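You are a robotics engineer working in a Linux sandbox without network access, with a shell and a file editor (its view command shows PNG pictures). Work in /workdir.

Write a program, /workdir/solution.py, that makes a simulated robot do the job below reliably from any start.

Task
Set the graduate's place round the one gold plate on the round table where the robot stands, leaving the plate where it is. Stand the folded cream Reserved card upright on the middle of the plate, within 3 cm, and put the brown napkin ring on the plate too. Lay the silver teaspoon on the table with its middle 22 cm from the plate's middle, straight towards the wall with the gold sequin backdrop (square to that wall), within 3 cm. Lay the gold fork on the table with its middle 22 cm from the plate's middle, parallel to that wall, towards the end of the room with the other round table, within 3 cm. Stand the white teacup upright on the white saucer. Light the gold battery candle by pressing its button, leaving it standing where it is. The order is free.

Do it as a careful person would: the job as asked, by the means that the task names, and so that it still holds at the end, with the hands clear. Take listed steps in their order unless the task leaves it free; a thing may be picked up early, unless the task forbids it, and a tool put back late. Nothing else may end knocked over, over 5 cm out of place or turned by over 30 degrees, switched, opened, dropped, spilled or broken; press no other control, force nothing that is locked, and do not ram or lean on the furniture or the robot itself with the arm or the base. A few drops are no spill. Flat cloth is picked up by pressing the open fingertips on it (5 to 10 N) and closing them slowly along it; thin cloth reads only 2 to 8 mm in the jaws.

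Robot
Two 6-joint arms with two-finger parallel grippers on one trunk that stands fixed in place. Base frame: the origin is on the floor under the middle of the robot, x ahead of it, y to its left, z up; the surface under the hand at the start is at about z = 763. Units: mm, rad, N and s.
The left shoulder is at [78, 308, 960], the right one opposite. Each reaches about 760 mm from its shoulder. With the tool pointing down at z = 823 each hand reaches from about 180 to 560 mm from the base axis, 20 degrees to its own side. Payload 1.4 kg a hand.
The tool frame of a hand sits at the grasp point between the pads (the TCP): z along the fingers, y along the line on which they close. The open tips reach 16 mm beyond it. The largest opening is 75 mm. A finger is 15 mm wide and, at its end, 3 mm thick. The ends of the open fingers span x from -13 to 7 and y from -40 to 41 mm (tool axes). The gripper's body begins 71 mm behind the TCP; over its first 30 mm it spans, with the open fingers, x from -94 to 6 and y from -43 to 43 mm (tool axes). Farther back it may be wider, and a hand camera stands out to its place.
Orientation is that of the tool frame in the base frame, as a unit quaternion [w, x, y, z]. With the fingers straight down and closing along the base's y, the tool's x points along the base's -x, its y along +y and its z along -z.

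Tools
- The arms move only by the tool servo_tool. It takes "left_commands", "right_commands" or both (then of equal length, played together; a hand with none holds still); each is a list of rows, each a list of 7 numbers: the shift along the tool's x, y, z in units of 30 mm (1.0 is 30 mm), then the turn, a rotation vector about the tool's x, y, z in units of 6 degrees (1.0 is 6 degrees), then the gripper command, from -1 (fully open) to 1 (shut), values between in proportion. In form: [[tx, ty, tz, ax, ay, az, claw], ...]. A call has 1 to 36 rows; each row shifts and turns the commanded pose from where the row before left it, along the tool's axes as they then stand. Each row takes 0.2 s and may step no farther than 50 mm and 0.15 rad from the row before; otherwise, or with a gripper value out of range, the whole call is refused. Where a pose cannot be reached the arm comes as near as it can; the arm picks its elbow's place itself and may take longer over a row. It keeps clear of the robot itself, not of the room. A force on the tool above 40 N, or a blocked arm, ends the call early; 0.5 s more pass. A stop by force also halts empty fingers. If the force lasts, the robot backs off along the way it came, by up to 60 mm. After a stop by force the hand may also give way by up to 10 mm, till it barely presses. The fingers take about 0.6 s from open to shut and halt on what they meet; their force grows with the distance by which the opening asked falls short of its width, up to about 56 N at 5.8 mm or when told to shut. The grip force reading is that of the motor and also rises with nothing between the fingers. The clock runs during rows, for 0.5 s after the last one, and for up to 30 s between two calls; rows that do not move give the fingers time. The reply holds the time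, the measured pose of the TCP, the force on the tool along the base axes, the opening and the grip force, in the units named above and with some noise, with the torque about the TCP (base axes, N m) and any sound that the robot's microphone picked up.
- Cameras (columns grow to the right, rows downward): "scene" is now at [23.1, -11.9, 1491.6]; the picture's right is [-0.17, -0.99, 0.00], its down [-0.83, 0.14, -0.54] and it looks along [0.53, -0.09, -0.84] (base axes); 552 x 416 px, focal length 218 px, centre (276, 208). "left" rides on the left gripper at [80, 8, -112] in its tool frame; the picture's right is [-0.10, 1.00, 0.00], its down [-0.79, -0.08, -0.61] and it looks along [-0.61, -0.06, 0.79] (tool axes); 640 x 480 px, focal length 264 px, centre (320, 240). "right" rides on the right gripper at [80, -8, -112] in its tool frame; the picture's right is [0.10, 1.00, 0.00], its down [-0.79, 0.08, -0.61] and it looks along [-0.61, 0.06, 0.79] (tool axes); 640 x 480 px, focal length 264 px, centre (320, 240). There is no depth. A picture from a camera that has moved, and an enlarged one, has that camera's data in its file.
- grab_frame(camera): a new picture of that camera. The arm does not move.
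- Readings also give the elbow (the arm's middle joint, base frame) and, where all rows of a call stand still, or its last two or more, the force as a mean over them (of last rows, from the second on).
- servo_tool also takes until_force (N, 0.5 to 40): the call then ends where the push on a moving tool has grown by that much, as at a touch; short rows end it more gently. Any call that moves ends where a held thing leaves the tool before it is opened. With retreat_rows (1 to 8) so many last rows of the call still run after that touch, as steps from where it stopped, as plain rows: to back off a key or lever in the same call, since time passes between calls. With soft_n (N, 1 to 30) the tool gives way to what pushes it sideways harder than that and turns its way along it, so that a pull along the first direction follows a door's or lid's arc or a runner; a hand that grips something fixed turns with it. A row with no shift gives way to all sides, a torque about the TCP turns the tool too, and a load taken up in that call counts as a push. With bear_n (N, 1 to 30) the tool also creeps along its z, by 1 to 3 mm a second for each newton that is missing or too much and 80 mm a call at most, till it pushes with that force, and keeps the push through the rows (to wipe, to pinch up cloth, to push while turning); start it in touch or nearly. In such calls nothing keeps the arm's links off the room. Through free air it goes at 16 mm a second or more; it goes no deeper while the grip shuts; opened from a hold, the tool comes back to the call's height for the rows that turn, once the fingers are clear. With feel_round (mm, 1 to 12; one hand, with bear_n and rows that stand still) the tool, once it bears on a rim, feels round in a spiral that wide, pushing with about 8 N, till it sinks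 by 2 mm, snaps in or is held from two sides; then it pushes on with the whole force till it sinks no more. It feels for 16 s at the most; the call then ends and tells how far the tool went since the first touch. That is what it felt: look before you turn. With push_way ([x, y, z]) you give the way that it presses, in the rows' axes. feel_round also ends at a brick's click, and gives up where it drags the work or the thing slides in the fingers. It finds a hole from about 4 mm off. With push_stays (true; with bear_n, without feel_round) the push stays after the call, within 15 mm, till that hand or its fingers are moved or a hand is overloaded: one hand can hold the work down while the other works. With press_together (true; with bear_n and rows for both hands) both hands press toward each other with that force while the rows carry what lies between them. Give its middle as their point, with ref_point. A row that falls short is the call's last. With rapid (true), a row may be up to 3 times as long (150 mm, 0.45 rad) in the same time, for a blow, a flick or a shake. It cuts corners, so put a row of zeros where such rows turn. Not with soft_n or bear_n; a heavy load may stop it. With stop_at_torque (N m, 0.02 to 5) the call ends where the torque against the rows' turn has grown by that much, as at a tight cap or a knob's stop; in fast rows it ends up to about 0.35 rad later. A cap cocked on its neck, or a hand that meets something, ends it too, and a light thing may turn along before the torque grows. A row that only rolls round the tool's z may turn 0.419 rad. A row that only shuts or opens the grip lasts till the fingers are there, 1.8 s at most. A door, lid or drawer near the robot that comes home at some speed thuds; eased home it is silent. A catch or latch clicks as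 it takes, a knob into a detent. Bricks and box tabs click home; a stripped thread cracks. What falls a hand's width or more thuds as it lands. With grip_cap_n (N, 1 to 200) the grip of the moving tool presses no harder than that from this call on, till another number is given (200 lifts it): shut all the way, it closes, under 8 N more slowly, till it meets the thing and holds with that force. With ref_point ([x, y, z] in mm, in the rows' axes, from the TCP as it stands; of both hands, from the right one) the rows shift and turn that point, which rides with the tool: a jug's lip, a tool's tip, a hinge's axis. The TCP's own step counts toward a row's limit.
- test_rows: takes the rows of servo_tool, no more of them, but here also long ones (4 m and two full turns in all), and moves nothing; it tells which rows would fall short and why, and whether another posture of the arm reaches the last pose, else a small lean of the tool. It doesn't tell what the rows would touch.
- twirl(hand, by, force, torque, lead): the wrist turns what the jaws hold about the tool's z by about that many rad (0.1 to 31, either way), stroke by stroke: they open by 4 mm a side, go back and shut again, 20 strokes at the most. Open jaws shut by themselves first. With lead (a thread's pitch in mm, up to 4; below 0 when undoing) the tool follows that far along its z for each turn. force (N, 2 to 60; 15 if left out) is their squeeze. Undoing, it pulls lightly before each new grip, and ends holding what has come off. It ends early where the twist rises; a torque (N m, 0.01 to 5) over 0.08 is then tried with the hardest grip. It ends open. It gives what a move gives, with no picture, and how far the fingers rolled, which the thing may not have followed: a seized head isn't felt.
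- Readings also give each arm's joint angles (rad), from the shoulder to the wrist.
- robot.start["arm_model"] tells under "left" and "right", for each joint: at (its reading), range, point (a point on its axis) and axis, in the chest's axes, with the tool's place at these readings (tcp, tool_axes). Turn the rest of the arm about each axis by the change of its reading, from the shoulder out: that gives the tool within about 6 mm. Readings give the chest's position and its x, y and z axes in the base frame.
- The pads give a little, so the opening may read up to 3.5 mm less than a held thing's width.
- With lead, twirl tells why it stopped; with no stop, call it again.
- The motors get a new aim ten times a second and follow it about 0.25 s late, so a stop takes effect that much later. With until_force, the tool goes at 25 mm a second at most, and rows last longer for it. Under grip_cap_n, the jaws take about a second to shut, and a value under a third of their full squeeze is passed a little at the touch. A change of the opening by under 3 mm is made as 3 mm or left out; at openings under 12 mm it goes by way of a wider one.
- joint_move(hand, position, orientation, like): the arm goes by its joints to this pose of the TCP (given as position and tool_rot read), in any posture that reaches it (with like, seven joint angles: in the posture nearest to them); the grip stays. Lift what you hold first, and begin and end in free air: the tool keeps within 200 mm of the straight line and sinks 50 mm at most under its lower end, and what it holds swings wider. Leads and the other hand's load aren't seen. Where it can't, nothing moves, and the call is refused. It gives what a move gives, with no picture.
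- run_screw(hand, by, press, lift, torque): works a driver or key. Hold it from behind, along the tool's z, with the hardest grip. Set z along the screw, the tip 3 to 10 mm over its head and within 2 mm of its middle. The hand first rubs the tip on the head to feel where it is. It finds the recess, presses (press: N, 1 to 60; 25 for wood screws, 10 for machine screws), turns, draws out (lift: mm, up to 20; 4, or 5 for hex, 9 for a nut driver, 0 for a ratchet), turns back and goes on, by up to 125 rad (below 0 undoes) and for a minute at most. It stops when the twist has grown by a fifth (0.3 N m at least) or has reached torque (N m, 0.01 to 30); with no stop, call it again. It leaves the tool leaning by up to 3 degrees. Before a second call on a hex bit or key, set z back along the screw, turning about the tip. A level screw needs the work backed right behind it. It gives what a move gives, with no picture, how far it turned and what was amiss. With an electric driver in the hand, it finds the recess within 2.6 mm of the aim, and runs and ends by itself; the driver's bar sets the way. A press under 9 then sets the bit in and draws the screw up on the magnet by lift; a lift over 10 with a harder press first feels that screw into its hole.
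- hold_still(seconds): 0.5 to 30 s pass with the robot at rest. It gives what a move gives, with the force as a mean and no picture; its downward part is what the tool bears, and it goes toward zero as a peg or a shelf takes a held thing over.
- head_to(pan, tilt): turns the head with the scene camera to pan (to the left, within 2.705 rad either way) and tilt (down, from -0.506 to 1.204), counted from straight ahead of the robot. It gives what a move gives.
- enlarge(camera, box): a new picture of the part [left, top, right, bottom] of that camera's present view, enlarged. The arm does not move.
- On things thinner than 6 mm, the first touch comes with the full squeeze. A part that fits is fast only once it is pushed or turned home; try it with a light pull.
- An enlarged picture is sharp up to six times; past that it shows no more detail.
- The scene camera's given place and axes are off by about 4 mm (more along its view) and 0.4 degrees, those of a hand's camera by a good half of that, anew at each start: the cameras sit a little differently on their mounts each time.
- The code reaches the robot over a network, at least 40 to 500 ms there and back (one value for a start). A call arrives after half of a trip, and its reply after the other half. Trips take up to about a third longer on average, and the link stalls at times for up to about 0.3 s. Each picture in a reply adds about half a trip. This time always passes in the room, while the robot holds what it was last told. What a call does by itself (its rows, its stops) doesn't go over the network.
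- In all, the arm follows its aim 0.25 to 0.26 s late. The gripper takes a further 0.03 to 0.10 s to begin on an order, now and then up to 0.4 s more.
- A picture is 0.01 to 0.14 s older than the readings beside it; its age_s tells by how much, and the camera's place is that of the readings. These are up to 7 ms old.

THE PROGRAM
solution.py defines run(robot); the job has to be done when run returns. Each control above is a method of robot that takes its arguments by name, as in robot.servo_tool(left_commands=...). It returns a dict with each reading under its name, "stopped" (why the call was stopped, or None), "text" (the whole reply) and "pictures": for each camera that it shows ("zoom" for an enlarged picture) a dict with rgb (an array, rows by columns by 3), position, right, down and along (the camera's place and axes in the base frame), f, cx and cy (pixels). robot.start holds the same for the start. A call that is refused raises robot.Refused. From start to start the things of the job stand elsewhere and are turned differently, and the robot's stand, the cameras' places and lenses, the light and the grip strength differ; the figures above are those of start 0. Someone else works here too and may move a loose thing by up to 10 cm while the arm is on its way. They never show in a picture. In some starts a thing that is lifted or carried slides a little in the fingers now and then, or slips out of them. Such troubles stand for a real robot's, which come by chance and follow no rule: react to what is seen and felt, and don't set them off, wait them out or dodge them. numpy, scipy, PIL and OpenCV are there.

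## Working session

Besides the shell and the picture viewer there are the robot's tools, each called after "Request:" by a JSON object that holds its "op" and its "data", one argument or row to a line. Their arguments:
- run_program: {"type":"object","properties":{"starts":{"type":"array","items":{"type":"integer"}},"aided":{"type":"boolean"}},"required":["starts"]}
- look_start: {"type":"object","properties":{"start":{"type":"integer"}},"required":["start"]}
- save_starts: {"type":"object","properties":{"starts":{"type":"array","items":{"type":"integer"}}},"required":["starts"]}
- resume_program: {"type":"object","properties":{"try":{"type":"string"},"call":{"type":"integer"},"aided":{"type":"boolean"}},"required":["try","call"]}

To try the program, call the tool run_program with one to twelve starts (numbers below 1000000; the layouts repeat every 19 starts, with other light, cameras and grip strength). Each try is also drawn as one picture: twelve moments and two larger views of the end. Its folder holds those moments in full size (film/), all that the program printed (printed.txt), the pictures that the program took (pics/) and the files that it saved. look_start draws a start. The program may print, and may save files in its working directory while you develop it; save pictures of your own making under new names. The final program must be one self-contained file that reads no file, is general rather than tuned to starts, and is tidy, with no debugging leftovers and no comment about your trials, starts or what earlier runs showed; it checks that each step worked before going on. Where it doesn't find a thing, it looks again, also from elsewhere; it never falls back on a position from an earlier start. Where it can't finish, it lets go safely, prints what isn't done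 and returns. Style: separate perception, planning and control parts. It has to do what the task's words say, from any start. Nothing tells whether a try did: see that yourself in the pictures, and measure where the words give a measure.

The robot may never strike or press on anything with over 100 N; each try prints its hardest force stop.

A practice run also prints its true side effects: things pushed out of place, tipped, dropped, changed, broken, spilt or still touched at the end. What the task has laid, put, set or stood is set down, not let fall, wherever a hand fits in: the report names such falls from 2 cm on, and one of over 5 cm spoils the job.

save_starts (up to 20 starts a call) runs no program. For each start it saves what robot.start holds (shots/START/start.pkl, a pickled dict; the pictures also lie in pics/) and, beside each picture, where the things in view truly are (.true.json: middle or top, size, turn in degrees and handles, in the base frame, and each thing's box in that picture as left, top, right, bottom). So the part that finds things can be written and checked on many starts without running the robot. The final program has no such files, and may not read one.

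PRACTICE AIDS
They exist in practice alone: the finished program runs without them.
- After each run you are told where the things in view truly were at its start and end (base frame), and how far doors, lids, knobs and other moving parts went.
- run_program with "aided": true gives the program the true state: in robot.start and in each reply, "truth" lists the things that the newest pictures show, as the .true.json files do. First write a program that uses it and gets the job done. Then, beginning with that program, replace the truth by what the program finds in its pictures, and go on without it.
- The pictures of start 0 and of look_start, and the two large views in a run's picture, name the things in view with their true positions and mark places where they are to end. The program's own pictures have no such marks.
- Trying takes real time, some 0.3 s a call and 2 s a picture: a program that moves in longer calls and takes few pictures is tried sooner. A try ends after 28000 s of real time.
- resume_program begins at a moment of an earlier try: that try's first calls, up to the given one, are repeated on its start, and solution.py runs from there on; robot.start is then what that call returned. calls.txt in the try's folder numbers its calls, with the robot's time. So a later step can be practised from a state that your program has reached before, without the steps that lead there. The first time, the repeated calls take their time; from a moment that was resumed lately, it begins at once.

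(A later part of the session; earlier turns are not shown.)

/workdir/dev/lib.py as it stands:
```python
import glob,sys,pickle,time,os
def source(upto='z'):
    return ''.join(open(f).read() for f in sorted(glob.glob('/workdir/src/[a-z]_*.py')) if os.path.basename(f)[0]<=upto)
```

```bash
cd /workdir; cat src/e_linkage.py src/f_handeye.py
```

```text
def tool_axes(stance):
    """The tool's axes, as columns, for one stance or an array of them."""
    angles = stance[..., [3, 5, 4]] * [1, 1, -1]
    return Rotation.from_euler('ZXY', angles).as_matrix() * [-1, 1, -1]


@dataclass
class Pose:
    """The place of the fingertips and the tool's axes."""
    tip: np.ndarray
    axes: np.ndarray

    @staticmethod
    def of(stance):
        return Pose(stance[..., :3], tool_axes(stance))

    @staticmethod
    def read(reply, hand):
        axes = Rotation.from_quat(np.roll(reply[hand + '_tool_rot'], -1)).as_matrix()
        return Pose(reply[hand + '_position'] + axes @ TIP, axes)

    @property
    def stance(self):
        yaw, cant, pitch = Rotation.from_matrix(self.axes * [-1, 1, -1]).as_euler('ZXY')
        return np.r_[self.tip, yaw, -pitch, cant]

    @property
    def tcp(self):
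        return self.tip - self.axes @ TIP

    def placed(self, points):
        """Points of the tool frame, in the base frame."""
        return self.tip[..., None, :] + (points - TIP) @ np.swapaxes(self.axes, -1, -2)

    def moved(self, change):
        """The pose turned by change[:3] about the fingertips and shifted by change[3:]."""
        return Pose(self.tip + change[..., 3:], turn(change[..., :3]) @ self.axes)


def pointing(swing, pitch):
    """The unit vector at a bearing and at an angle from straight up."""
    return np.stack([np.cos(swing) * np.sin(pitch), np.sin(swing) * np.sin(pitch), np.cos(pitch) + 0 * swing], -1)


class Linkage:
    """The six joints of one arm, in closed form, for single poses or arrays of them."""
    SHOULDER, UPPER_ARM, FOREARM, ELBOW_KINK, WRIST_LINK = 20.0, 264.0, 252.2, 0.24, 74.0
    WRIST = np.array([-44.0, 0.0, -166.0]) - TIP
    LOWEST = np.array([-2.6, -1.54, ELBOW_KINK, -1.536, -1.536, -2.06])
    HIGHEST = np.array([2.6, 2.06, 3.05, 1.536, 1.536, 2.06])
    MARGIN_SCALE = np.array([1, 1, 0.35, 1, 1, 1])

    def __init__(self, side):
        self.side = side
        self.foot = np.array([60.0, 300.0 * side, 960.0])

    def angles(self, pose):
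        wrist, along = pose.tip + pose.axes @ self.WRIST, pose.axes[..., 2]
        swing = bearing(wrist - self.foot)
        out, across = pointing(swing, np.pi / 2), pointing(swing + np.pi / 2, np.pi / 2)
        link = np.arctan2(dot(along, out), along[..., 2]) % (2 * np.pi)
        chord = wrist - self.WRIST_LINK * pointing(swing, link) - self.foot - self.SHOULDER * out
        span, pitch = np.linalg.norm(chord, axis=-1), np.arctan2(dot(chord, out), chord[..., 2])

        def corner(near, far):
            return np.arccos(np.clip((near ** 2 + span ** 2 - far ** 2) / (2 * near * span), -1, 1))

        upper = pitch - corner(self.UPPER_ARM, self.FOREARM)
        fore = pitch + corner(self.FOREARM, self.UPPER_ARM) + self.ELBOW_KINK
        fifth = pointing(swing, link + np.pi / 2)
        return np.stack([swing, upper, fore - upper, link - fore, np.arcsin(dot(along, across)),
                         np.arctan2(dot(fifth, pose.axes[..., 1]), dot(fifth, pose.axes[..., 0]))], -1)

    def chain(self, angles):
        """The hand's pose, and the 6 x 6 matrix of how each joint turns and shifts the fingertips."""
        swing, upper, bend, dip, tilt, roll = np.moveaxis(angles, -1, 0)
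        link, across = upper + bend + dip, pointing(swing + np.pi / 2, np.pi / 2)
        shoulder = self.foot + self.SHOULDER * pointing(swing, np.pi / 2)
        elbow = shoulder + self.UPPER_ARM * pointing(swing, upper)
        fourth = elbow + self.FOREARM * pointing(swing, upper + bend - self.ELBOW_KINK)
        wrist = fourth + self.WRIST_LINK * pointing(swing, link)
        along = pointing(swing, link) * np.cos(tilt)[..., None] + across * np.sin(tilt)[..., None]
        fifth = pointing(swing, link + np.pi / 2)
        back = fifth * np.cos(roll)[..., None] - np.cross(along, fifth) * np.sin(roll)[..., None]
        axes = np.stack([back, np.cross(along, back), along], -1)
        tip = wrist - axes @ self.WRIST
        hinges = np.stack([pointing(swing, 0.0), across, across, across, -fifth, -along], -2)
        levers = tip[..., None, :] - np.stack(np.broadcast_arrays(self.foot, shoulder, elbow, fourth, wrist, wrist), -2)
        return Pose(tip, axes), np.swapaxes(np.concatenate([hinges, np.cross(hinges, levers)], -1), -1, -2)

    def margin(self, angles):
        """How far the tightest joint stays from its limit, or the elbow from being stretched."""
        return (np.minimum(angles - self.LOWEST, self.HIGHEST - angles) * self.MARGIN_SCALE).min(-1)

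    def limited(self, angles):
        return np.clip(angles, self.LOWEST + 0.04 / self.MARGIN_SCALE, self.HIGHEST - 0.02)


class HandEye:
    """Learns from a hand camera's pictures how far the hand truly lies from where it is read.

    The error is a turn about the fingertips and a shift. It is modelled as joint errors that vary
    smoothly with posture, an error of the survey's frame, and a part that fades with distance.
    """
    WAVES = ((1.5, 1.2 * DEG), (4.0, 0.25 * DEG))
    JOINT_SPREAD = 2.0 * DEG
    FRAME_SPREAD = np.repeat([0.4 * DEG, 6.0], 3)
    LOCAL_SPREAD = np.repeat([0.4 * DEG, 2.0], 3)
    NOISE = np.diag(np.repeat([0.15 * DEG, 0.8], 3) ** 2)

    def __init__(self, linkage):
        count = 6 * (3 + 2 * len(self.WAVES))
        self.linkage, self.foot = linkage, linkage.foot[:2]
        self.weights, self.covariance = np.zeros(count), np.eye(count)
        self.last_look = np.zeros(3)
        self.mounts = []

    def kept(self, pose):
        """How much of each weight still holds at this distance from the last look."""
        fade = np.exp(-np.linalg.norm(pose.tip - self.last_look, axis=-1) / 300)
        return np.where(np.arange(len(self.weights)) < len(self.weights) - 6, 1.0, fade[..., None])

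    def features(self, pose):
        angles = self.linkage.angles(pose)
        joints = self.linkage.chain(angles)[1]
        waves = [spread * joints * wave(rate * angles)[..., None, :]
                 for rate, spread in self.WAVES for wave in (np.sin, np.cos)]
        fixed = [np.broadcast_to(np.diag(spread), joints.shape) for spread in (self.FRAME_SPREAD, self.LOCAL_SPREAD)]
        return np.concatenate([self.JOINT_SPREAD * joints, *waves, *fixed], -1)

    def error(self, reading):
        return dot(self.features(reading), (self.weights * self.kept(reading))[..., None, :])

    def true_pose(self, reading):
        return reading.moved(self.error(reading))

    def angles_for(self, stances):
        """The joint angles that the arm must read for the hand to be truly at each stance."""
        reading = pose = Pose.of(stances)
        for _ in range(3):
            reading = pose.moved(-self.error(reading))
        return self.linkage.angles(reading)

    def margin(self, stances):
        return self.linkage.margin(self.angles_for(stances))

    def doubt(self, reading):
        kept, features = self.kept(reading), self.features(reading)
        self.weights = self.weights * kept
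        self.covariance = self.covariance * np.outer(kept, kept) + np.diag(1 - kept ** 2)
        self.last_look = reading.tip
        return Doubt(reading.tip, features @ self.weights, features @ self.covariance @ features.T + self.NOISE)

    def learn(self, reading, before, after):
        gain = self.covariance @ self.features(reading).T @ np.linalg.inv(before.covariance)
        self.weights = self.weights + gain @ (after.mean - before.mean)
        self.covariance = self.covariance - gain @ (before.covariance - after.covariance) @ gain.T

    def sight_fingers(self, view, reading):
        """Notes from the open fingers' edges how the camera sits on its mount."""
        ends = np.concatenate([OPEN_FINGER_EDGES, (OPEN_FINGER_EDGES * [1, -1, 1])[:, ::-1]])
        points = reading.placed(np.linspace(ends[:, 0], ends[:, 1], 10, axis=1).reshape(-1, 3))
        sides = np.diff(view.camera.project(reading.placed(ends.reshape(-1, 3))), axis=0)[::2]
        normals = np.repeat(heading(bearing(sides) - np.pi / 2), 10, axis=0)
        darkness, mount = -np.minimum(np.exp(view.light), 1), np.zeros(3)

        def pixels(mount):
            return view.camera.project(points - reading.axes @ mount)

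        for reach in (14, 7, 3):
            found, height = steepest_drop(darkness, pixels(mount), normals, reach)
            good = height > 0.15
            if good.mean() < 0.6:
                return
            mount = least_squares(lambda mount: dot(pixels(mount) - found, normals)[good], mount, loss='cauchy').x
        self.mounts.append(mount)

    def view(self, picture, reading, opening, held_points=None):
        """The picture as a View from the camera's true mount, with the hand and its load hidden."""
        view = View(picture)
        if opening > 74:
            self.sight_fingers(view, reading)
        if self.mounts:
            view.camera.position += reading.axes @ np.median(self.mounts, axis=0)
        parts = finger_parts(opening) + [block((-94, 7), (-70, 70), (-70, -62))]
        parts += [] if held_points is None else [held_points]
        view.hide([view.camera.project(reading.placed(part)) for part in parts], 6)
        view.hidden[335:] = True
        return view

    def observe(self, view, reading, things):
        """Updates the error from the things in view; returns those that were seen, as they lie now."""
        doubt = self.doubt(reading)
        camera = view.camera.moved(doubt.mean, doubt.pivot)
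        turn_spread, shift_spread = np.sqrt(np.diag(doubt.covariance).reshape(2, 3).sum(1))
        found, priors = [], []
        for thing in things:
            shown = in_sight(view, camera, thing)
            away = np.linalg.norm(middle_and_scale(camera, thing)[0] - camera.position)
            slack = 6 + 2 * (shift_spread + turn_spread * away)
            if thing.kind == 'plate' and shown.sum() > 30 and turn_spread < 2.5 * DEG:
                found.append(Thing(thing.kind, thing.pose))
                priors.append((thing.pose, 1.5))
            elif shown.mean() > 0.45:
                best = match_near(view, camera, thing, 10 + slack, 9 * DEG)
                if best.score > 0.8 * shown.mean() * thing.shape.least_score:
                    found.append(best)
                    priors.append((thing.pose, 3.0 if distance(best.xy, thing.xy) < slack else 15.0))
        if not found:
            return {}
        fitted, after, agreeing = fit(view, found, priors, (16, 10, 6, 4, 3), doubt)
        self.learn(reading, doubt, after)
        return {thing.kind: thing for thing, count in zip(fitted, agreeing) if count >= 12}


class Survey:
    """What the head camera knows of the things on the table."""
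    KINDS = ('plate', 'candle', 'saucer', 'card', 'ring', 'fork', 'cup', 'spoon')
    HEAD_POSES = ((-0.25, 0.95), (0.3, 0.85), (-0.75, 0.85))
    HALVES = (((200, -250), (900, -250), (900, 480), (330, 480)), ((200, 0), (900, 0), (850, -800), (300, -800)))
    PLACES = np.array([[x, y] for x in range(260, 900, 130) for y in range(-760, 500, 130)], float)

    def __init__(self, robot):
        self.robot = robot
        self.things = {}
        self.head = self.camera = self.size = None

    def aim(self, pan, tilt):
        """Turns the head and returns its picture."""
        self.robot.head_to(pan=pan, tilt=tilt)
        self.robot.hold_still(seconds=0.5)
        picture = self.robot.grab_frame(camera='scene')['pictures']['scene']
        self.head, self.camera, self.size = (pan, tilt), Camera.of(picture), np.array(picture['rgb'].shape[1::-1])
        return picture

    def zoom(self, points):
        """An enlarged picture that covers the points."""
        pixels = self.camera.project(points)
        half = self.size * np.clip((np.ptp(pixels, axis=0) / self.size).max(), 1 / 6, 1) / 2
        centre = np.clip((pixels.min(0) + pixels.max(0)) / 2, half, self.size - half)
        box = np.round(np.r_[centre - half, centre + half]).astype(int).tolist()
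        return self.robot.enlarge(camera='scene', box=box)['pictures']['zoom']

    def close_up(self, thing):
        """A View of the thing and of enough cloth around it to judge colours by."""
        on_plate = self.support_at(thing.kind, thing.xy) == 'plate'
        subject = self.things['plate'] if on_plate else thing
        return View(self.zoom(subject.placed(np.vstack([subject.shape.points * [1.25, 1.25, 1], np.zeros(3)]))))

    def room(self):
        """The directions to the backdrop's wall and along it, or None."""
        pictures = []
        for pans in ((0.0, 1.25, -1.25), (2.5, -2.5), (0.6, -0.6)):
            pictures += [self.aim(pan, 0.0) for pan in pans]
            directions = room_directions(pictures)
            if directions:
                return directions
        return None

    def support_at(self, kind, xy):
        for support, radius in (('plate', PLATE_RADIUS), ('saucer', 60)):
            if kind in GRIPS and support in self.things and distance(xy, self.things[support].xy) < radius:
                return support
        return 'table'

    def confirmed(self, candidate):
        """The candidate as a close-up shows it, or None if that does not bear it out."""
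        kind = candidate.kind
        candidate.lift = FLOORS[self.support_at(kind, candidate.xy)]
        view = self.close_up(candidate)
        thing = match_near(view, view.camera, candidate, 16, 9 * DEG)
        if thing.score < thing.shape.least_score:
            return None
        thing = sharpened(view, thing)
        if kind == 'cup':
            return with_handle(view, thing)
        return with_button(view, thing) if kind == 'candle' else thing

    def find(self, kind, overviews):
        """The thing, looked for where it is expected and then all over the table, or None."""
        known, refuted = self.things.get(kind), []
        if known:
            near = best_of(match_near(view, view.camera, known, 40, 21 * DEG) for view in overviews)
            if known.score and near.score > 0.5 * known.shape.least_score and distance(near.xy, known.xy) < 5:
                return known
            thing = self.confirmed(near)
            if thing:
                return thing

        def allowed(thing):
            return (thing.xy[0] > 200 and distance(abs(thing.xy), (60, 300)) < 820
                    and all(distance(thing.xy, other.xy) > 25 for other in refuted))

        areas = [(0.0, self.PLACES, 70)]
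        if kind == 'ring' and 'plate' in self.things:
            areas.append((FLOORS['plate'], [self.things['plate'].xy], 110))
        for _ in range(3):
            candidate = best_of(match_over(view, view.camera, kind, lift, places, span, allowed)
                                for view in overviews for lift, places, span in areas)
            if candidate.score < 0.4 * candidate.shape.least_score:
                return None
            thing = self.confirmed(candidate)
            if thing:
                return thing
            refuted.append(candidate)
        return None

    def update(self):
        """Finds all the things anew, from further head poses if need be; those it cannot find lose their score."""
        missing = list(self.KINDS)
        for head in self.HEAD_POSES:
            if self.head != head:
                self.aim(*head)
            overviews = [View(self.zoom(np.c_[corners, np.full(4, TABLE)])) for corners in self.HALVES]
            for kind in self.KINDS:
                thing = self.find(kind, overviews) if kind in missing else None
                if thing:
                    self.things[kind] = thing
                    missing.remove(kind)
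                if kind not in missing and kind not in FLOORS:
                    for view in overviews:
                        view.hide([view.camera.project(self.things[kind].placed(part))
                                   for part in SHAPES[kind].outlines[0].parts], 1)
            if not missing:
                break
        for kind in set(missing) & set(self.things):
            self.things[kind].score = 0

    def knows(self, *kinds):
        return all(kind in self.things and self.things[kind].score > 0 for kind in kinds)

    def candle_is_lit(self):
        view = self.close_up(self.things['candle'])
        return is_lit(view, match_near(view, view.camera, self.things['candle'], 16, 0))
```

```bash
cd /workdir; cat src/g_plan.py src/h_control.py
```

```text
# ======================================================================== planning

@dataclass
class Grip:
    """How a kind of thing is held: where in its frame, the openings before and after, how hard and how wide."""
    point: tuple
    opening: float
    release: float
    force: float
    widths: tuple


GRIPS = {
    'card': Grip((0, 0, 40), 44, 34, 8, (1.5, 30)),
    'ring': Grip((0, 0, 9), 72, 57, 15, (32, 52)),
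    'fork': Grip((-10, 0, 1.5), 36, 26, 40, (2.5, 20)),
    'spoon': Grip((-2, 0, 1.5), 36, 24, 40, (1.5, 16)),
    'cup': Grip((0, CUP_RADIUS, CUP_HEIGHT - 20), 36, 28, 30, (1.5, 20)),
}
CUTLERY_DISTANCE, RING_DISTANCE = 220.0, 70.0
TRAVEL_HEIGHT = TABLE + 175
UP = np.array([0, 0, 1.0, 0, 0, 0])


@dataclass
class Goal:
    """Where a thing may go, what it then stands on, and how far off it may lie."""
    places: np.ndarray
    support: str
    tolerance: float

    @property
    def lift(self):
        return FLOORS[self.support]


def goal_of(kind, things, directions):
    if kind == 'cup':
        return Goal(things['saucer'].xy[None], 'saucer', 12)
    plate = things['plate'].xy
    if kind == 'card':
        return Goal(plate[None], 'plate', 16)
    if kind == 'ring':
        return Goal(plate + RING_DISTANCE * heading(np.arange(0, 2 * np.pi, 20 * DEG)), 'plate', 18)
    to_wall, along_wall = directions
    return Goal(plate[None] + CUTLERY_DISTANCE * heading(to_wall if kind == 'spoon' else along_wall), 'table', 16)


def stances_at(poses, hold, lift):
    """The hand's stances for a hold (a stance in the thing's own frame) with the thing at the poses."""
    yaw = poses[..., 2]
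    xy = poses[..., :2] + hold[0] * heading(yaw) + hold[1] * heading(yaw + np.pi / 2)
    return np.stack(np.broadcast_arrays(xy[..., 0], xy[..., 1], TABLE + lift + hold[2], wrapped(yaw + hold[3]),
                                        hold[4], hold[5]), -1)


def holds_for(kind):
    """All the ways to hold this kind of thing."""
    x, y, z = GRIPS[kind].point
    holds = []
    for lean in np.arange(0, 61, 5) * DEG:
        ahead = 10 * np.sin(lean) - 7 * np.cos(lean)
        for yaw in np.arange(0, 2 * np.pi, 10 * DEG if kind in ('ring', 'cup') else np.pi):
            for side in (-1, 1) if y else (0,):
                pinch = [x, 0] + side * y * heading(yaw + np.pi / 2)
                if kind != 'cup' or abs(bearing(pinch)) > 65 * DEG:
                    holds.append([*(pinch + ahead * heading(yaw)), z, yaw, lean, side * 4 * DEG])
    return np.array(holds)


@cache
def hand_points(opening):
    return densely(finger_parts(opening), 9), densely(WRIST_PARTS + CAMERA_PARTS, 22)


@cache
def thing_points(kind):
    return densely(SHAPES[kind].outlines[0].parts + ([CUP_HANDLE] if kind == 'cup' else []), 12)


def clearance(points, obstacles):
    """The least distance from each set of points (..., n, 3) to the things."""
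    least = np.full(points.shape[:-2], np.inf)
    for thing in obstacles:
        offset = points[..., :2] - thing.xy
        along, across = abs(offset @ heading(thing.pose[2])), offset @ heading(thing.pose[2] + np.pi / 2)
        for half_length, radius, half_thickness, height in thing.shape.walls:
            beside = abs(np.hypot(np.maximum(along - half_length, 0), across) - radius) - half_thickness
            above = points[..., 2] - (TABLE + thing.lift + height)
            least = np.minimum(least, np.maximum(beside, above).min(-1))
    return least


def hand_clearance(stances, opening, obstacles):
    """The hand's least distance to the things; behind the fingers, also to the table and the robot's trunk."""
    fingers, body = map(Pose.of(stances).placed, hand_points(opening))
    from_trunk = np.maximum(body[..., 0] - 155, body[..., 2] - 895).min(-1)
    return np.min([clearance(fingers, obstacles) + 4, clearance(body, obstacles), from_trunk,
                   body[..., 2].min(-1) - TABLE], axis=0)


def load_clearance(kind, hold, stances, obstacles):
    return clearance(Pose.of(stances).placed(load_points(kind, hold)), obstacles)


def load_points(kind, hold):
    """A held thing's points in the tool frame."""
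    return (thing_points(kind) - hold[:3]) @ tool_axes(hold) + TIP


def reach_cost(margin):
    return np.where(margin > 0.07, 5 * ramp(margin, 0.28, 0) ** 2, np.inf)


def room_cost(room):
    return np.where(room > 2, 4 * ramp(room, 28, 0) ** 2, np.inf)


def within_reach(model, stance):
    """The stance, leaning further or drawn in if the arm cannot take it as it is."""
    leans = np.arange(stance[4], max(stance[4], 50 * DEG) + 1e-6, 2 * DEG)
    options = np.tile(stance, (len(leans) + 30, 1))
    options[:, 4] = np.r_[leans, np.full(30, leans[-1])]
    options[len(leans):, :2] -= np.arange(4, 124, 4)[:, None] * heading(bearing(stance[:2] - model.foot))
    return options[np.minimum(model.margin(options), 0.16).argmax()]


def overhead_route(model, start, end):
    """Stances for an empty hand: up, round the arm's foot above everything, and down."""
    ends = np.array([start, end])
    ends[:, 2] = np.maximum(ends[:, 2], TRAVEL_HEIGHT)
    offsets = ends[:, :2] - model.foot
    ends[:, 0], ends[:, 1] = np.linalg.norm(offsets, axis=1), bearing(offsets)
    across = np.linspace(*ends, 2 + int(distance(start, end) / 60))
    across[:, :2] = model.foot + across[:, :1] * heading(across[:, 1])
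    return [within_reach(model, stance) for stance in across] + [end]


def carry_route(model, kind, hold, start, end, obstacles):
    """The cost and stances of the best low route for a held thing, between points above the two stances."""
    sideways = heading(bearing(end[:2] - start[:2]) + np.pi / 2)
    best = np.inf, None
    for lift in (36, 46, 80, 145):
        for share, detour in [(0.5, 0)] + [(share, sign * detour) for detour in (30, 60, 100, 150)
                                           for sign in (-1, 1) for share in (0.3, 0.7)]:
            cost = lift / 40 + abs(detour) / 250
            if cost >= best[0]:
                continue
            route = np.array([start, start + share * (end - start), end])
            route[1, :2] += detour * sideways
            route[:, 2] = TABLE + lift + hold[2]
            samples = np.vstack([np.linspace(a, b, 2 + int(distance(a, b) / 25)) for a, b in zip(route, route[1:])])
            cost += reach_cost(model.margin(samples).min())
            if cost < best[0]:
                room = min(load_clearance(kind, hold, samples, obstacles).min(),
                           hand_clearance(samples, GRIPS[kind].widths[1], obstacles).min())
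                best = min(best, (cost + room_cost(room), route), key=lambda option: option[0])
    return best


@dataclass
class Plan:
    """How one arm takes a thing to the pose it is to have."""
    cost: float
    hold: np.ndarray
    pose: np.ndarray


def plan_move(model, thing, goal, obstacles, reserved=()):
    """The best way for this arm to move the thing to its goal, or None; `reserved` is room for the thing to spare."""
    kind, grip = thing.kind, GRIPS[thing.kind]
    holds = holds_for(kind)
    picks = np.array([stances_at(thing.pose, hold, thing.lift) for hold in holds])
    costs = reach_cost(model.margin(picks)) + abs(holds[:, 4] - 15 * DEG)
    usable = np.isfinite(costs)
    if not usable.any():
        return None
    costs[usable] += room_cost(hand_clearance(picks[usable], grip.opening, obstacles))
    around = [other for other in obstacles if other.kind != goal.support] + list(reserved)
    poses = np.array([[*place, yaw] for place in goal.places for yaw in np.arange(0, 2 * np.pi, 10 * DEG)])
    pose_costs = room_cost(clearance(np.array([Thing(kind, pose, goal.lift).placed(thing_points(kind))
                                               for pose in poses]), around if goal.support != 'table' else obstacles))
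    plans = []
    for index in np.argsort(costs):
        if costs[index] >= min([plan.cost for plan in plans], default=np.inf):
            break
        places = stances_at(poses, holds[index], goal.lift)
        totals = pose_costs + reach_cost(model.margin(places)) + 0.3 * abs(places[:, 3] - picks[index, 3])
        few = np.argsort(totals)[:24]
        totals = totals[few] + room_cost(hand_clearance(places[few], grip.release, obstacles))
        plans.append(Plan(costs[index] + totals.min(), holds[index], poses[few[totals.argmin()]]))
    for plan in sorted(plans, key=lambda plan: plan.cost)[:4]:
        ends = stances_at(thing.pose, plan.hold, thing.lift), stances_at(plan.pose, plan.hold, goal.lift)
        if np.isfinite(plan.cost) and carry_route(model, kind, plan.hold, *ends, obstacles)[1] is not None:
            return plan
    return None


def button_stance(model, candle):
    """The fingertips on the candle's button, coming from the side away from the flame."""
    xy = candle.xy + (BUTTON_OFFSET + 1) * heading(candle.pose[2])
    options = np.array([[*xy, TABLE + BUTTON_HEIGHT, yaw, lean, 0] for yaw in np.arange(-90, 91, 5) * DEG
                        for lean in np.arange(15, 51, 5) * DEG])
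    from_flame = clearance(Pose.of(options).placed(hand_points(0)[0]), [Thing('flame', candle.pose)])
    costs = reach_cost(model.margin(options + 30 * UP)) + room_cost(2 * from_flame) + abs(options[:, 4] - 40 * DEG)
    return costs.min(), options[costs.argmin()]


# ======================================================================== control

class Setback(Exception):
    """A step did not go as planned; the table has to be looked over again."""


class Arm:
    """One arm, moved by stances.

    A soft joint only moves once its command leads it by its slack, counted from a rest lead that gravity
    shifts. The commands are given that lead, and the rest lead is learned from how each move comes out.
    """
    SLACK = np.array([0.25, 0.55, 0.5, 0.4, 0.3, 0.25]) * DEG

    def __init__(self, robot, hand):
        self.robot, self.hand = robot, hand
        self.linkage = Linkage(1 if hand == 'left' else -1)
        self.eye = HandEye(self.linkage)
        self.parking = np.array([150, 550 * self.linkage.side, 985, 68 * DEG * self.linkage.side, 15 * DEG, 0])
        self.claw = -1.0
        self.note(robot.start)
        self.command, self.rest_lead = self.reading, np.zeros(6)
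        self.eye.view(robot.start['pictures'][hand], self.reading, self.opening)

    def note(self, reply):
        self.reading, self.opening = Pose.read(reply, self.hand), reply[self.hand + '_grip_width']
        self.clicked = 'click' in reply['text']

    @property
    def stance(self):
        return self.eye.true_pose(self.reading).stance

    @property
    def lead(self):
        return self.linkage.angles(self.command) - self.linkage.angles(self.reading)

    def send(self, rows, **options):
        for first in range(0, len(rows), 36):
            reply = self.robot.servo_tool(**{self.hand + '_commands': rows[first:first + 36]}, **options)
            self.note(reply)
            if reply['stopped']:
                self.command, self.rest_lead = self.reading, np.zeros(6)
                raise Setback(f'the {self.hand} arm was stopped: {reply["stopped"]}')

    def drive(self, commands):
        """Moves the command through the poses, one row each, or more where a step would be too long."""
        rows = []
        for command in commands:
            shift = (command.tcp - self.command.tcp) @ self.command.axes
            twist = Rotation.from_matrix(self.command.axes.T @ command.axes).as_rotvec()
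            count = 1 + int(max(np.linalg.norm(shift) / 48, np.linalg.norm(twist) / 0.14))
            rows += [[*(shift @ turn(twist * index / count) / count / 30), *(twist / count / (6 * DEG)), self.claw]
                     for index in range(count)]
            self.command = command
        self.send(np.array(rows).tolist())

    def follow(self, stances, step=35):
        """Moves in straight lines through the stances, by at most `step` mm a row."""
        path = [self.stance]
        for stance in stances:
            change = abs(stance - path[-1])
            count = 1 + int(max(np.linalg.norm(change[:3]), 300 * np.linalg.norm(change[3:])) / step)
            path += list(np.linspace(path[-1], stance, count + 1)[1:])
        angles = self.eye.angles_for(np.array(path))
        lead, commands = self.lead, []
        for before, after in zip(angles, angles[1:]):
            lead = np.clip(lead + 5 * (after - before), self.rest_lead - self.SLACK, self.rest_lead + self.SLACK)
            commands.append(self.linkage.chain(self.linkage.limited(after + lead))[0])
        self.drive(commands)
        moved = abs(self.linkage.angles(self.reading) - angles[0]) > 0.3 * DEG
        self.rest_lead = np.clip(self.rest_lead + 0.7 * moved * (self.lead - lead),
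                                 self.lead - self.SLACK, self.lead + self.SLACK)

    def settle(self, stance, tolerance=3.0):
        for _ in range(3):
            if np.linalg.norm(self.stance[:3] - stance[:3]) < tolerance:
                break
            self.follow([stance], 12)

    def travel(self, stance):
        self.follow(overhead_route(self.eye, self.stance, stance))

    def lower(self, stance, beyond=0.0, give=5.0):
        """Lowers the hand in short steps to `beyond` under the stance; True if it met something or clicked first.

        A touch shows as steps that fall short by `give` in all; the command is then eased back to a light touch.
        """
        bottom, shortfall = stance[2] - beyond, 0.0
        for _ in range(16):
            height = self.stance[2]
            if height < bottom + 1:
                break
            if shortfall == 0:
                free_lead = self.rest_lead
            target = max(min(height - 4, stance[2] + 12), bottom)
            self.follow([stance + (target - stance[2]) * UP], step=8)
            shortfall = max(0.0, shortfall + self.stance[2] - target - 0.3 * (height - target))
            if self.clicked or shortfall > give + 6 * (self.stance[2] > stance[2] + 7):
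                self.rest_lead = free_lead
                lead = np.clip(self.lead, free_lead - self.SLACK, free_lead + self.SLACK)
                self.drive([self.linkage.chain(self.linkage.limited(self.linkage.angles(self.reading) + lead))[0]])
                return True
        return False

    def rise(self, height):
        self.follow([self.stance + height * UP], step=15)

    def set_opening(self, opening, rows=1):
        claws = np.linspace(1 - self.opening / 37.5, 1 - opening / 37.5, rows + 1)[1:]
        self.claw = claws[-1]
        self.send([[0] * 6 + [float(np.clip(claw, -1, 1))] for claw in [*claws, claws[-1]]])

    def shut(self, force):
        self.claw = 1.0
        self.send([[0] * 6 + [1.0]] * 5, grip_cap_n=force)

    def look(self, things, held_points=None):
        """Corrects the hand's error by its camera; returns the things that it sees."""
        self.note(self.robot.hold_still(seconds=0.5))
        picture = self.robot.grab_frame(camera=self.hand)['pictures'][self.hand]
        return self.eye.observe(self.eye.view(picture, self.reading, self.opening, held_points), self.reading, things)
```

```bash
cd /workdir; cat src/i_job.py; cat dev/build.py dev/wrap.py
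```

```text
# ======================================================================== the job

class PlaceSetting:
    """The job: each thing is moved until a survey shows it at its goal, and then the candle is lit."""
    ORDER = ('ring', 'card', 'fork', 'spoon', 'cup')
    TRIES = 5

    def __init__(self, robot):
        self.arms = [Arm(robot, hand) for hand in ('right', 'left')]
        self.survey = Survey(robot)
        self.things = self.survey.things
        self.directions = None
        self.tries = dict.fromkeys(self.ORDER + ('candle',), 0)

    def others(self, kind):
        return [thing for thing in self.things.values() if thing.kind != kind]

    def landmarks(self, but=None):
        return [thing for thing in self.others(but) if thing.score and not thing.lift]

    def goal(self, kind):
        if not self.survey.knows(kind, 'saucer' if kind == 'cup' else 'plate'):
            return None
        if kind in ('fork', 'spoon') and not self.directions:
            return None
        return goal_of(kind, self.things, self.directions)

    def in_place(self, kind):
        goal = self.goal(kind)
        return goal is not None and distance(goal.places, self.things[kind].xy).min() < goal.tolerance

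    def best_plan(self, kind, obstacles, reserved=()):
        """The better of the two arms' plans for the thing, as (arm, plan), or None."""
        plans = [(arm, plan_move(arm.eye, self.things[kind], self.goal(kind), obstacles, reserved)) for arm in self.arms]
        return min((option for option in plans if option[1]), key=lambda option: option[1].cost, default=None)

    def room_for_card(self):
        """The card as it is planned to stand on the plate, if it has yet to go there."""
        if self.goal('card') is None or self.in_place('card'):
            return []
        option = self.best_plan('card', [thing for thing in self.others('card') if thing.kind != 'ring'])
        return [Thing('card', option[1].pose, FLOORS['plate'])] if option else []

    def next_move(self):
        """The kind, arm and plan for the first misplaced thing that can be moved now, or None."""
        for kind in self.ORDER:
            if self.goal(kind) and not self.in_place(kind) and self.tries[kind] < self.TRIES:
                option = self.best_plan(kind, self.others(kind), self.room_for_card() if kind == 'ring' else ())
                if option:
                    return kind, *option
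        return None

    def calibrate(self, arm):
        """Lets the arm learn its error from two looks at the plate."""
        plate = self.things['plate'].xy
        yaw = bearing(plate - arm.eye.foot)
        for back, height, lean in ((90, 200, 8), (20, 150, 25)):
            arm.travel(within_reach(arm.eye, np.r_[plate - back * heading(yaw), TABLE + height, yaw, lean * DEG, 0]))
            if 'plate' not in arm.look(self.landmarks()):
                raise Setback(f'the {arm.hand} hand does not see the plate')

    def sight(self, arm, kind):
        """Looks at the thing with the hand's camera; returns how far that moves it relative to the hand."""
        before = self.things[kind].xy - arm.stance[:2]
        seen = arm.look(self.landmarks(but=kind) + [self.things[kind]])
        if kind not in seen:
            self.things[kind].score = 0
            raise Setback(f'the {kind} is not where it was')
        self.things[kind] = seen[kind]
        return distance(before, seen[kind].xy - arm.stance[:2])

    def home_in(self, arm, kind, stance_for):
        """Brings the hand just over its stance on the thing, looking on the way down; returns that stance."""
        arm.travel(within_reach(arm.eye, stance_for(self.things[kind]) + 80 * UP))
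        self.sight(arm, kind)
        for _ in range(3):
            arm.follow([stance_for(self.things[kind]) + 34 * UP], step=15)
            if self.sight(arm, kind) < 6:
                break
        return stance_for(self.things[kind])

    def check_grip(self, arm, kind):
        narrowest, widest = GRIPS[kind].widths
        if not narrowest < arm.opening < widest:
            raise Setback(f'the {kind} is not in the grip')

    def pick(self, arm, kind, hold):
        arm.set_opening(GRIPS[kind].opening)
        stance = self.home_in(arm, kind, lambda thing: stances_at(thing.pose, hold, thing.lift))
        flat = kind in ('fork', 'spoon')
        if arm.lower(stance, beyond=10 if flat else 0) and arm.stance[2] > stance[2] + 8:
            raise Setback(f'the fingers met something above the {kind}')
        self.things[kind].score = 0
        arm.shut(GRIPS[kind].force)
        self.check_grip(arm, kind)

    def carry(self, arm, kind, hold, stance):
        """Takes the held thing to just above the stance."""
        route = carry_route(arm.eye, kind, hold, arm.stance, stance, self.others(kind))[1]
        if route is None:
            raise Setback(f'there is no way for the {kind}')
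        arm.follow(route[:1], step=10)
        arm.settle(route[0], tolerance=6)
        self.check_grip(arm, kind)
        arm.follow(route[1:], step=20)
        self.check_grip(arm, kind)

    def move(self, kind, arm, plan):
        lift = self.goal(kind).lift
        self.pick(arm, kind, plan.hold)
        stance = stances_at(plan.pose, plan.hold, lift)
        self.carry(arm, kind, plan.hold, stance)
        arm.look(self.landmarks(), load_points(kind, plan.hold))
        arm.follow([stance + 26 * UP], step=10)
        arm.lower(stance, beyond=4)
        self.things[kind] = Thing(kind, plan.pose, lift)
        arm.set_opening(GRIPS[kind].release, rows=4)

    def press_button(self):
        options = [(*button_stance(arm.eye, self.things['candle']), arm) for arm in self.arms]
        cost, stance, arm = min(options, key=lambda option: option[0])
        if not np.isfinite(cost):
            raise Setback('the candle is out of reach')
        offset = stance - np.r_[self.things['candle'].xy, 0, 0, 0, 0]
        arm.set_opening(0)
        stance = self.home_in(arm, 'candle', lambda candle: offset + np.r_[candle.xy, 0, 0, 0, 0])
        arm.lower(stance, beyond=10, give=14)

    def withdraw(self):
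        for arm in self.arms:
            if distance(arm.stance, arm.parking) > 50:
                if arm.stance[2] < TRAVEL_HEIGHT - 50:
                    arm.rise(40)
                arm.travel(arm.parking)

    def run(self):
        self.withdraw()
        self.directions = self.survey.room()
        self.survey.update()
        for arm in self.arms:
            self.calibrate(arm)
            self.withdraw()
        while move := self.next_move():
            kind, arm, plan = move
            self.tries[kind] += 1
            try:
                self.move(kind, arm, plan)
            except Setback as setback:
                print(setback)
                arm.set_opening(GRIPS[kind].release, rows=4)
            self.withdraw()
            self.survey.update()
        while self.survey.knows('candle') and not self.survey.candle_is_lit() and self.tries['candle'] < self.TRIES:
            self.tries['candle'] += 1
            try:
                self.press_button()
            except Setback as setback:
                print(setback)
            self.withdraw()
            self.survey.update()
        print([kind for kind in self.ORDER if not self.in_place(kind)])


def run(robot):
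    PlaceSetting(robot).run()
import sys
from lib import source
s=source()
if 'final' not in sys.argv: s+=open('/workdir/dev/wrap.py').read()
compile(s,'solution.py','exec');open('/workdir/solution.py','w').write(s);print(len(s.split('\n')),'lines')


# ---------------- dev logging wrapper
import pickle as _pk, traceback as _tb, time as _time
np.set_printoptions(precision=1, suppress=True, linewidth=220)
_log = open('log.txt', 'w'); _recs = []; _pics = {}; _S = np.array([1, 1, 1, 1 / DEG, 1 / DEG, 1 / DEG]); _E = _S[::-1]
def _say(*a): print(*a, file=_log, flush=True)
class _Robot:
    def __init__(s, r): s.r = r; s.start = r.start; s.n = 0; s.last = r.start
    def __getattr__(s, name):
        def f(**k):
            out = getattr(s.r, name)(**k); s.n += 1; s.last = out
            for c, pic in out.get('pictures', {}).items(): _pics[s.n] = {k: v for k, v in pic.items() if k != 'rgb'} | {'png': cv2.imencode('.png', pic['rgb'])[1]}
            if name == 'servo_tool':
                odd = [l for l in out['text'].split('\n') if not l.startswith(('time_s', 'left_', 'right_', 'chest', 'head pan', 'left joints allow', 'right joints allow', 'heard'))]
                if odd: _say('   TEXT', s.n, odd)
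            if out.get('stopped'): _say('   STOP', s.n, out['stopped'])
            for line in out['text'].split('\n'):
                if 'sound' in line.lower() or 'heard' in line.lower(): _say('   SOUND', s.n, line)
            return out
        return f
def _hook(cls, name, after):
    orig = getattr(cls, name)
    def f(self, *a, **k):
        r = orig(self, *a, **k); after(self, r, *a, **k); return r
    setattr(cls, name, f)
def _follow(s, r, st, step=35): _say(f'    {s.robot.n} {s.hand[0]} at', (s.stance * _S).round(), 'miss', (s.stance - st[-1])[:3], 'lead', s.lead[:4] / DEG, 'm %.2f w %.1f' % (s.eye.margin(s.stance), s.opening))
_hook(Arm, 'follow', _follow)
_hook(Arm, 'shut', lambda s, r, f: _say(f'    {s.robot.n} shut w {s.opening}', s.robot.last[s.hand + '_grasp_force'], s.stance * _S))
_hook(Arm, 'set_opening', lambda s, r, *a, **k: _say(f'    {s.robot.n} open w {s.opening}'))
_hook(Arm, 'lower', lambda s, r, st, *a, **k: _say(f'   lower -> {r}', (s.stance - st)[:3]))
_look = Arm.look
def _lookf(s, things, held_points=None, *a, **k):
    things = list(things); e0 = s.eye.error(s.reading); seen = _look(s, things, held_points, *a, **k); e1 = s.eye.error(s.reading)
    old = {t.kind: t for t in things}
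    _say(f'   look {s.robot.n} innov', (e1 - e0) * _E, ' '.join(f'{k}:{t.score:.2f}{t.xy - old[k].xy}' for k, t in seen.items()))
    _recs.append(dict(n=s.robot.n, hand=s.hand, tip=s.reading.tip, axes=s.reading.axes, e0=e0, e1=e1, opening=s.opening, held=held_points, mount=np.median(s.eye.mounts, 0) if s.eye.mounts else np.zeros(3),
                      things=[(t.kind, t.pose, t.lift) for t in things], seen=[(t.kind, t.pose, t.lift) for t in seen.values()]))
    return seen
Arm.look = _lookf
_hook(Survey, 'confirmed', lambda s, r, c: _say(f'   confirm {s.robot.n} {c.kind} {c.score:.2f}', c.xy, '->', r and (round(r.score, 2), r.pose * _S[1:4])))
_hook(Survey, 'update', lambda s, r, *a, **k: _say(f'SURVEY {s.robot.n}', ' '.join(f'{k}{t.pose * _S[1:4]}' for k, t in s.things.items())))
_hook(PlaceSetting, 'next_move', lambda s, r: r and _say('MOVE', r[1].hand, r[0], 'cost %.1f' % r[2].cost, r[2].hold * _S, r[2].pose * _S[1:4]))
_hook(Survey, 'candle_is_lit', lambda s, r: _say('LIT', s.robot.n, r))
_init = Setback.__init__
def _sb(s, *a): _say('SETBACK', *a); _init(s, *a)
Setback.__init__ = _sb
_run = run
def run(robot):
    t = _time.time()
    try: _run(_Robot(robot))
    except Exception: _say(_tb.format_exc()); print('CRASH', _tb.format_exc()[-600:])
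    finally: _pk.dump((_recs, _pics), open('looks.pkl', 'wb')); _say('real %.0f s' % (_time.time() - t))
```

```bash
cd /workdir; ls runs; ls runs/011_start19 runs/011_start19/film; cat runs/011_start19/printed.txt; grep -v "^    " runs/011_start19/log.txt | cut -c1-230
```

```text
002_start0
003_start0
004_start0
005_start0
006_start0
006_start1
006_start6
007_start0
008_start10
008_start13
008_start14
008_start17
008_start2
008_start3
008_start5
008_start8
009_start1
010_start1
010_start7
011_start19
011_start20
011_start22
011_start32
runs/011_start19:
calls.txt
film
film.png
log.txt
looks.pkl
pics
printed.txt
solution.py

runs/011_start19/film:
00_0s.png
01_13s.png
02_33s.png
03_60s.png
04_81s.png
05_105s.png
06_136s.png
07_166s.png
08_198s.png
09_232s.png
10_295s.png
11_329s.png
the candle is not where it was
the candle is not where it was
[]
   confirm 17 plate 0.78 [ 427.1 -106.5] -> (0.75, array([ 427.6, -105.9,    4.9]))
   confirm 18 candle 0.72 [ 645.4 -100.6] -> (0.84, array([ 645.5, -100.1, -178.7]))
   confirm 19 saucer 0.60 [ 641.3 -383.9] -> (0.8, array([ 641.8, -383.9,   -2.3]))
   confirm 20 card 0.77 [581.1 100.4] -> (0.88, array([582.4, 100.9,  -0.3]))
   confirm 21 ring 0.70 [751.6 258.2] -> (0.88, array([753. , 258. ,   9.5]))
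   confirm 22 fork 0.51 [477.2 230.3] -> (0.71, array([474.2, 230. ,  -0.3]))
   confirm 23 cup 0.63 [ 498.5 -577.9] -> (0.7, array([ 499.3, -577.6,  144. ]))
   confirm 24 spoon 0.50 [ 392.1 -422.1] -> (0.61, array([ 392.3, -422.8,   -0.3]))
SURVEY 24 plate[ 427.6 -105.9    4.9] candle[ 645.5 -100.1 -178.7] saucer[ 641.8 -383.9   -2.3] card[582.4 100.9  -0.3] ring[753.  258.    9.5] fork[474.2 230.   -0.3] cup[ 499.3 -577.6  144. ] spoon[ 392.3 -422.8   -0.3]
   look 27 innov [ -2.2   1.8  -1.   -7.6 -10.7   0.8] plate:0.32[-0.  0.] saucer:0.43[ 0.1 -0. ]
   look 30 innov [-0.4  0.4 -0.2  0.5 -0.5 -3.3] plate:0.00[-0.9 -0.6] candle:0.33[ 0.8 -0.7] card:0.38[0.8 2.8]
   look 34 innov [ 1.6 -2.4 -2.3 -0.4  2.5 -0.6] plate:0.50[ 0.4 -0.3] candle:0.36[ 0.8 -0.4] card:0.65[-0.9  0.2]
   look 37 innov [ 0.4 -0.1 -0.  -1.6 -0.7 -1.2] plate:0.00[0.3 0.5] candle:0.53[0.9 1.5] spoon:0.32[-1.  -2.5]
MOVE left ring cost 4.9 [  3.9  -1.4   9.  340.   55.    0. ] [439.8 -37.  310. ]
   look 42 innov [-0.1  0.3 -0.1 -1.5 -2.1  3.4] ring:0.85[0.4 0. ]
   look 45 innov [ 0.   0.6 -0.1 -0.2 -1.8 -1. ] ring:0.93[0.1 1.4]
   lower -> False [-1.5  1.  -6.5]
   look 55 innov [-0.3 -0.6  0.   2.  -0.8  1.4] candle:0.48[ 0. -4.]
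   lower -> False [ 0.5  1.6 -4.2]
   confirm 67 ring 0.74 [442.8 -39.1] -> (0.86, array([441.9, -38.5, 305.6]))
SURVEY 67 plate[ 427.6 -105.9    4.9] candle[ 645.5 -100.1 -178.7] saucer[ 641.8 -383.9   -2.3] card[582.4 100.9  -0.3] ring[441.9 -38.5 305.6] fork[474.2 230.   -0.3] cup[ 499.3 -577.6  144. ] spoon[ 392.3 -422.8   -0.3]
MOVE left card cost 0.4 [-1.1  0.  40.   0.  30.   0. ] [ 427.6 -105.9  350. ]
   look 71 innov [-0.2 -0.1 -0.2  0.8 -0.7 -0.4] plate:0.00[-0.1 -0.5] candle:0.81[-0.3  1.7] card:0.82[-0.3  0.7]
   look 74 innov [-0.  -0.1 -0.   1.  -0.2  0.1] plate:0.00[-0.1 -0.5] candle:0.80[-0.9  2.1] card:0.87[-0.4 -0.1]
   lower -> False [-1.7 -0.7 -1.7]
   look 82 innov [ 0.5 -1.2 -0.1 -1.2  1.4 -1.9] plate:0.00[ 0.6 -0.2]
   lower -> False [ 1.1 -0.2 -3.1]
   confirm 95 card 0.83 [ 434.2 -109.1] -> (0.91, array([ 434.8, -108.7,  349.9]))
SURVEY 95 plate[ 427.6 -105.9    4.9] candle[ 645.5 -100.1 -178.7] saucer[ 641.8 -383.9   -2.3] card[ 434.8 -108.7  349.9] ring[441.9 -38.5 305.6] fork[474.2 230.   -0.3] cup[ 499.3 -577.6  144. ] spoon[ 392.3 -422.8   -0.3]
MOVE left fork cost 0.5 [-11.1   0.    1.5   0.   30.    0. ] [582.7  50.1 320. ]
   look 99 innov [-0.2  0.2  0.   1.2 -0.3  4.2] plate:0.00[-0.1 -0.8] candle:0.71[-0.7  1.4] fork:0.34[1.6 2.1]
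   look 102 innov [-0.2 -0.  -0.1  1.  -0.6  1.1] plate:0.00[-0.1 -0.5] candle:0.40[0.2 2.5] fork:0.55[-0.1  1.3]
   lower -> True [-1.1  1.   0.4]
   look 114 innov [ 0.2 -0.1  0.3  2.9  2.1  0.3] plate:0.00[-1.  -0.6]
   lower -> True [ 3.2  0.9 -0.4]
   confirm 128 fork 0.48 [584.5  48.1] -> (0.68, array([584.2,  48.1, 319.5]))
SURVEY 128 plate[ 427.6 -105.9    4.9] candle[ 645.5 -100.1 -178.7] saucer[ 641.8 -383.9   -2.3] card[ 434.8 -108.7  349.9] ring[441.9 -38.5 305.6] fork[584.2  48.1 319.5] cup[ 499.3 -577.6  144. ] spoon[ 392.3 -422.8   -0.3]
MOVE right spoon cost 0.2 [-6.2  0.   1.5  0.  15.   0. ] [ 583.6 -261.    20. ]
   look 132 innov [ 0.8  0.1 -0.3  8.8  5.8 -0.6] plate:0.00[-1.  -0.6] candle:0.32[1.4 0.7] fork:0.24[0.7 0.5] cup:0.56[-1.   1.7] spoon:0.46[-0.6 -1.1]
   look 135 innov [0.1 0.2 0.  0.5 2.  1.3] plate:0.00[-0.3 -1.2] cup:0.46[-1.5 -0.4] spoon:0.62[ 0.4 -0.2]
   lower -> True [ 0.4  0.8 -2.2]
   look 148 innov [-0.5  0.8  0.2 -2.6 -1.5 -2.9] plate:0.00[-0.3  0.9] candle:0.35[ 0.1 -1. ] saucer:0.46[1.1 0.4] fork:0.28[ 0.2 -2.1]
   lower -> True [ 0.8  1.5 -2.2]
   confirm 165 spoon 0.45 [ 584.1 -259.4] -> (0.61, array([ 583.5, -260.5,   19.4]))
SURVEY 165 plate[ 427.6 -105.9    4.9] candle[ 645.5 -100.1 -178.7] saucer[ 641.8 -383.9   -2.3] card[ 434.8 -108.7  349.9] ring[441.9 -38.5 305.6] fork[584.2  48.1 319.5] cup[ 499.3 -577.6  144. ] spoon[ 583.5 -260.5   19.4]
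MOVE right cup cost 0.3 [ -6.1  40.6  41.  190.   30.   -4. ] [ 641.8 -383.9  140. ]
   look 169 innov [ 0.1 -0.1 -0.1 -1.8 -1.  -7.3] cup:0.25[0.3 0.4]
   look 172 innov [-0.1  0.1  0.   0.7  0.   0.2] cup:0.35[-1.   0.1]
   lower -> False [ 0.4 -2.3  0.4]
   look 181 innov [ 0.  0. -0.  0.  0. -0.] 
   lower -> True [ 2.5  0.1 13.3]
   confirm 196 cup 0.43 [ 640.5 -389. ] -> (0.5, array([ 640.5, -388.9, -132. ]))
SURVEY 196 plate[ 427.6 -105.9    4.9] candle[ 645.5 -100.1 -178.7] saucer[ 641.8 -383.9   -2.3] card[ 434.8 -108.7  349.9] ring[441.9 -38.5 305.6] fork[584.2  48.1 319.5] cup[ 640.5 -388.9 -132. ] spoon[ 583.5 -260.5   19.4]
LIT 197 False
   look 201 innov [ 0.5  0.1  0.1 -1.3  1.6  0.5] fork:0.24[ 0.8 -0.9]
SETBACK the candle is not where it was
   confirm 205 candle 0.73 [ 645.5 -100.1] -> (0.83, array([ 645.6, -100. , -180. ]))
SURVEY 205 plate[ 427.6 -105.9    4.9] candle[ 645.6 -100.  -180. ] saucer[ 641.8 -383.9   -2.3] card[ 434.8 -108.7  349.9] ring[441.9 -38.5 305.6] fork[584.2  48.1 319.5] cup[ 640.5 -388.9 -132. ] spoon[ 583.5 -260.5   19.4]
LIT 206 False
   look 210 innov [ 0.1  0.  -0.  -0.4  0.2 -0.1] fork:0.27[ 0.5 -0.7]
SETBACK the candle is not where it was
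   confirm 214 candle 0.72 [ 645.6 -100. ] -> (0.84, array([ 645.6, -100. , -180. ]))
SURVEY 214 plate[ 427.6 -105.9    4.9] candle[ 645.6 -100.  -180. ] saucer[ 641.8 -383.9   -2.3] card[ 434.8 -108.7  349.9] ring[441.9 -38.5 305.6] fork[584.2  48.1 319.5] cup[ 640.5 -388.9 -132. ] spoon[ 583.5 -260.5   19.4]
LIT 215 False
   look 219 innov [-0.4 -0.4  0.  -0.3 -1.5  3. ] fork:0.36[-1.3  2.1] candle:0.34[-0.5  1.5]
   look 222 innov [-0.2 -0.3  0.   0.9  0.3  0.7] plate:0.00[-0.6  0.1] fork:0.53[-0.4  0.4] candle:0.53[1.2 0.1]
   SOUND 228 heard: click
   lower -> True [ 2.4  1.7 -0.3]
SURVEY 233 plate[ 427.6 -105.9    4.9] candle[ 646.2  -98.4 -178.9] saucer[ 641.8 -383.9   -2.3] card[ 434.8 -108.7  349.9] ring[441.9 -38.5 305.6] fork[584.2  48.1 319.5] cup[ 640.5 -388.9 -132. ] spoon[ 583.5 -260.5   19.4]
LIT 234 True
real 451 s
```

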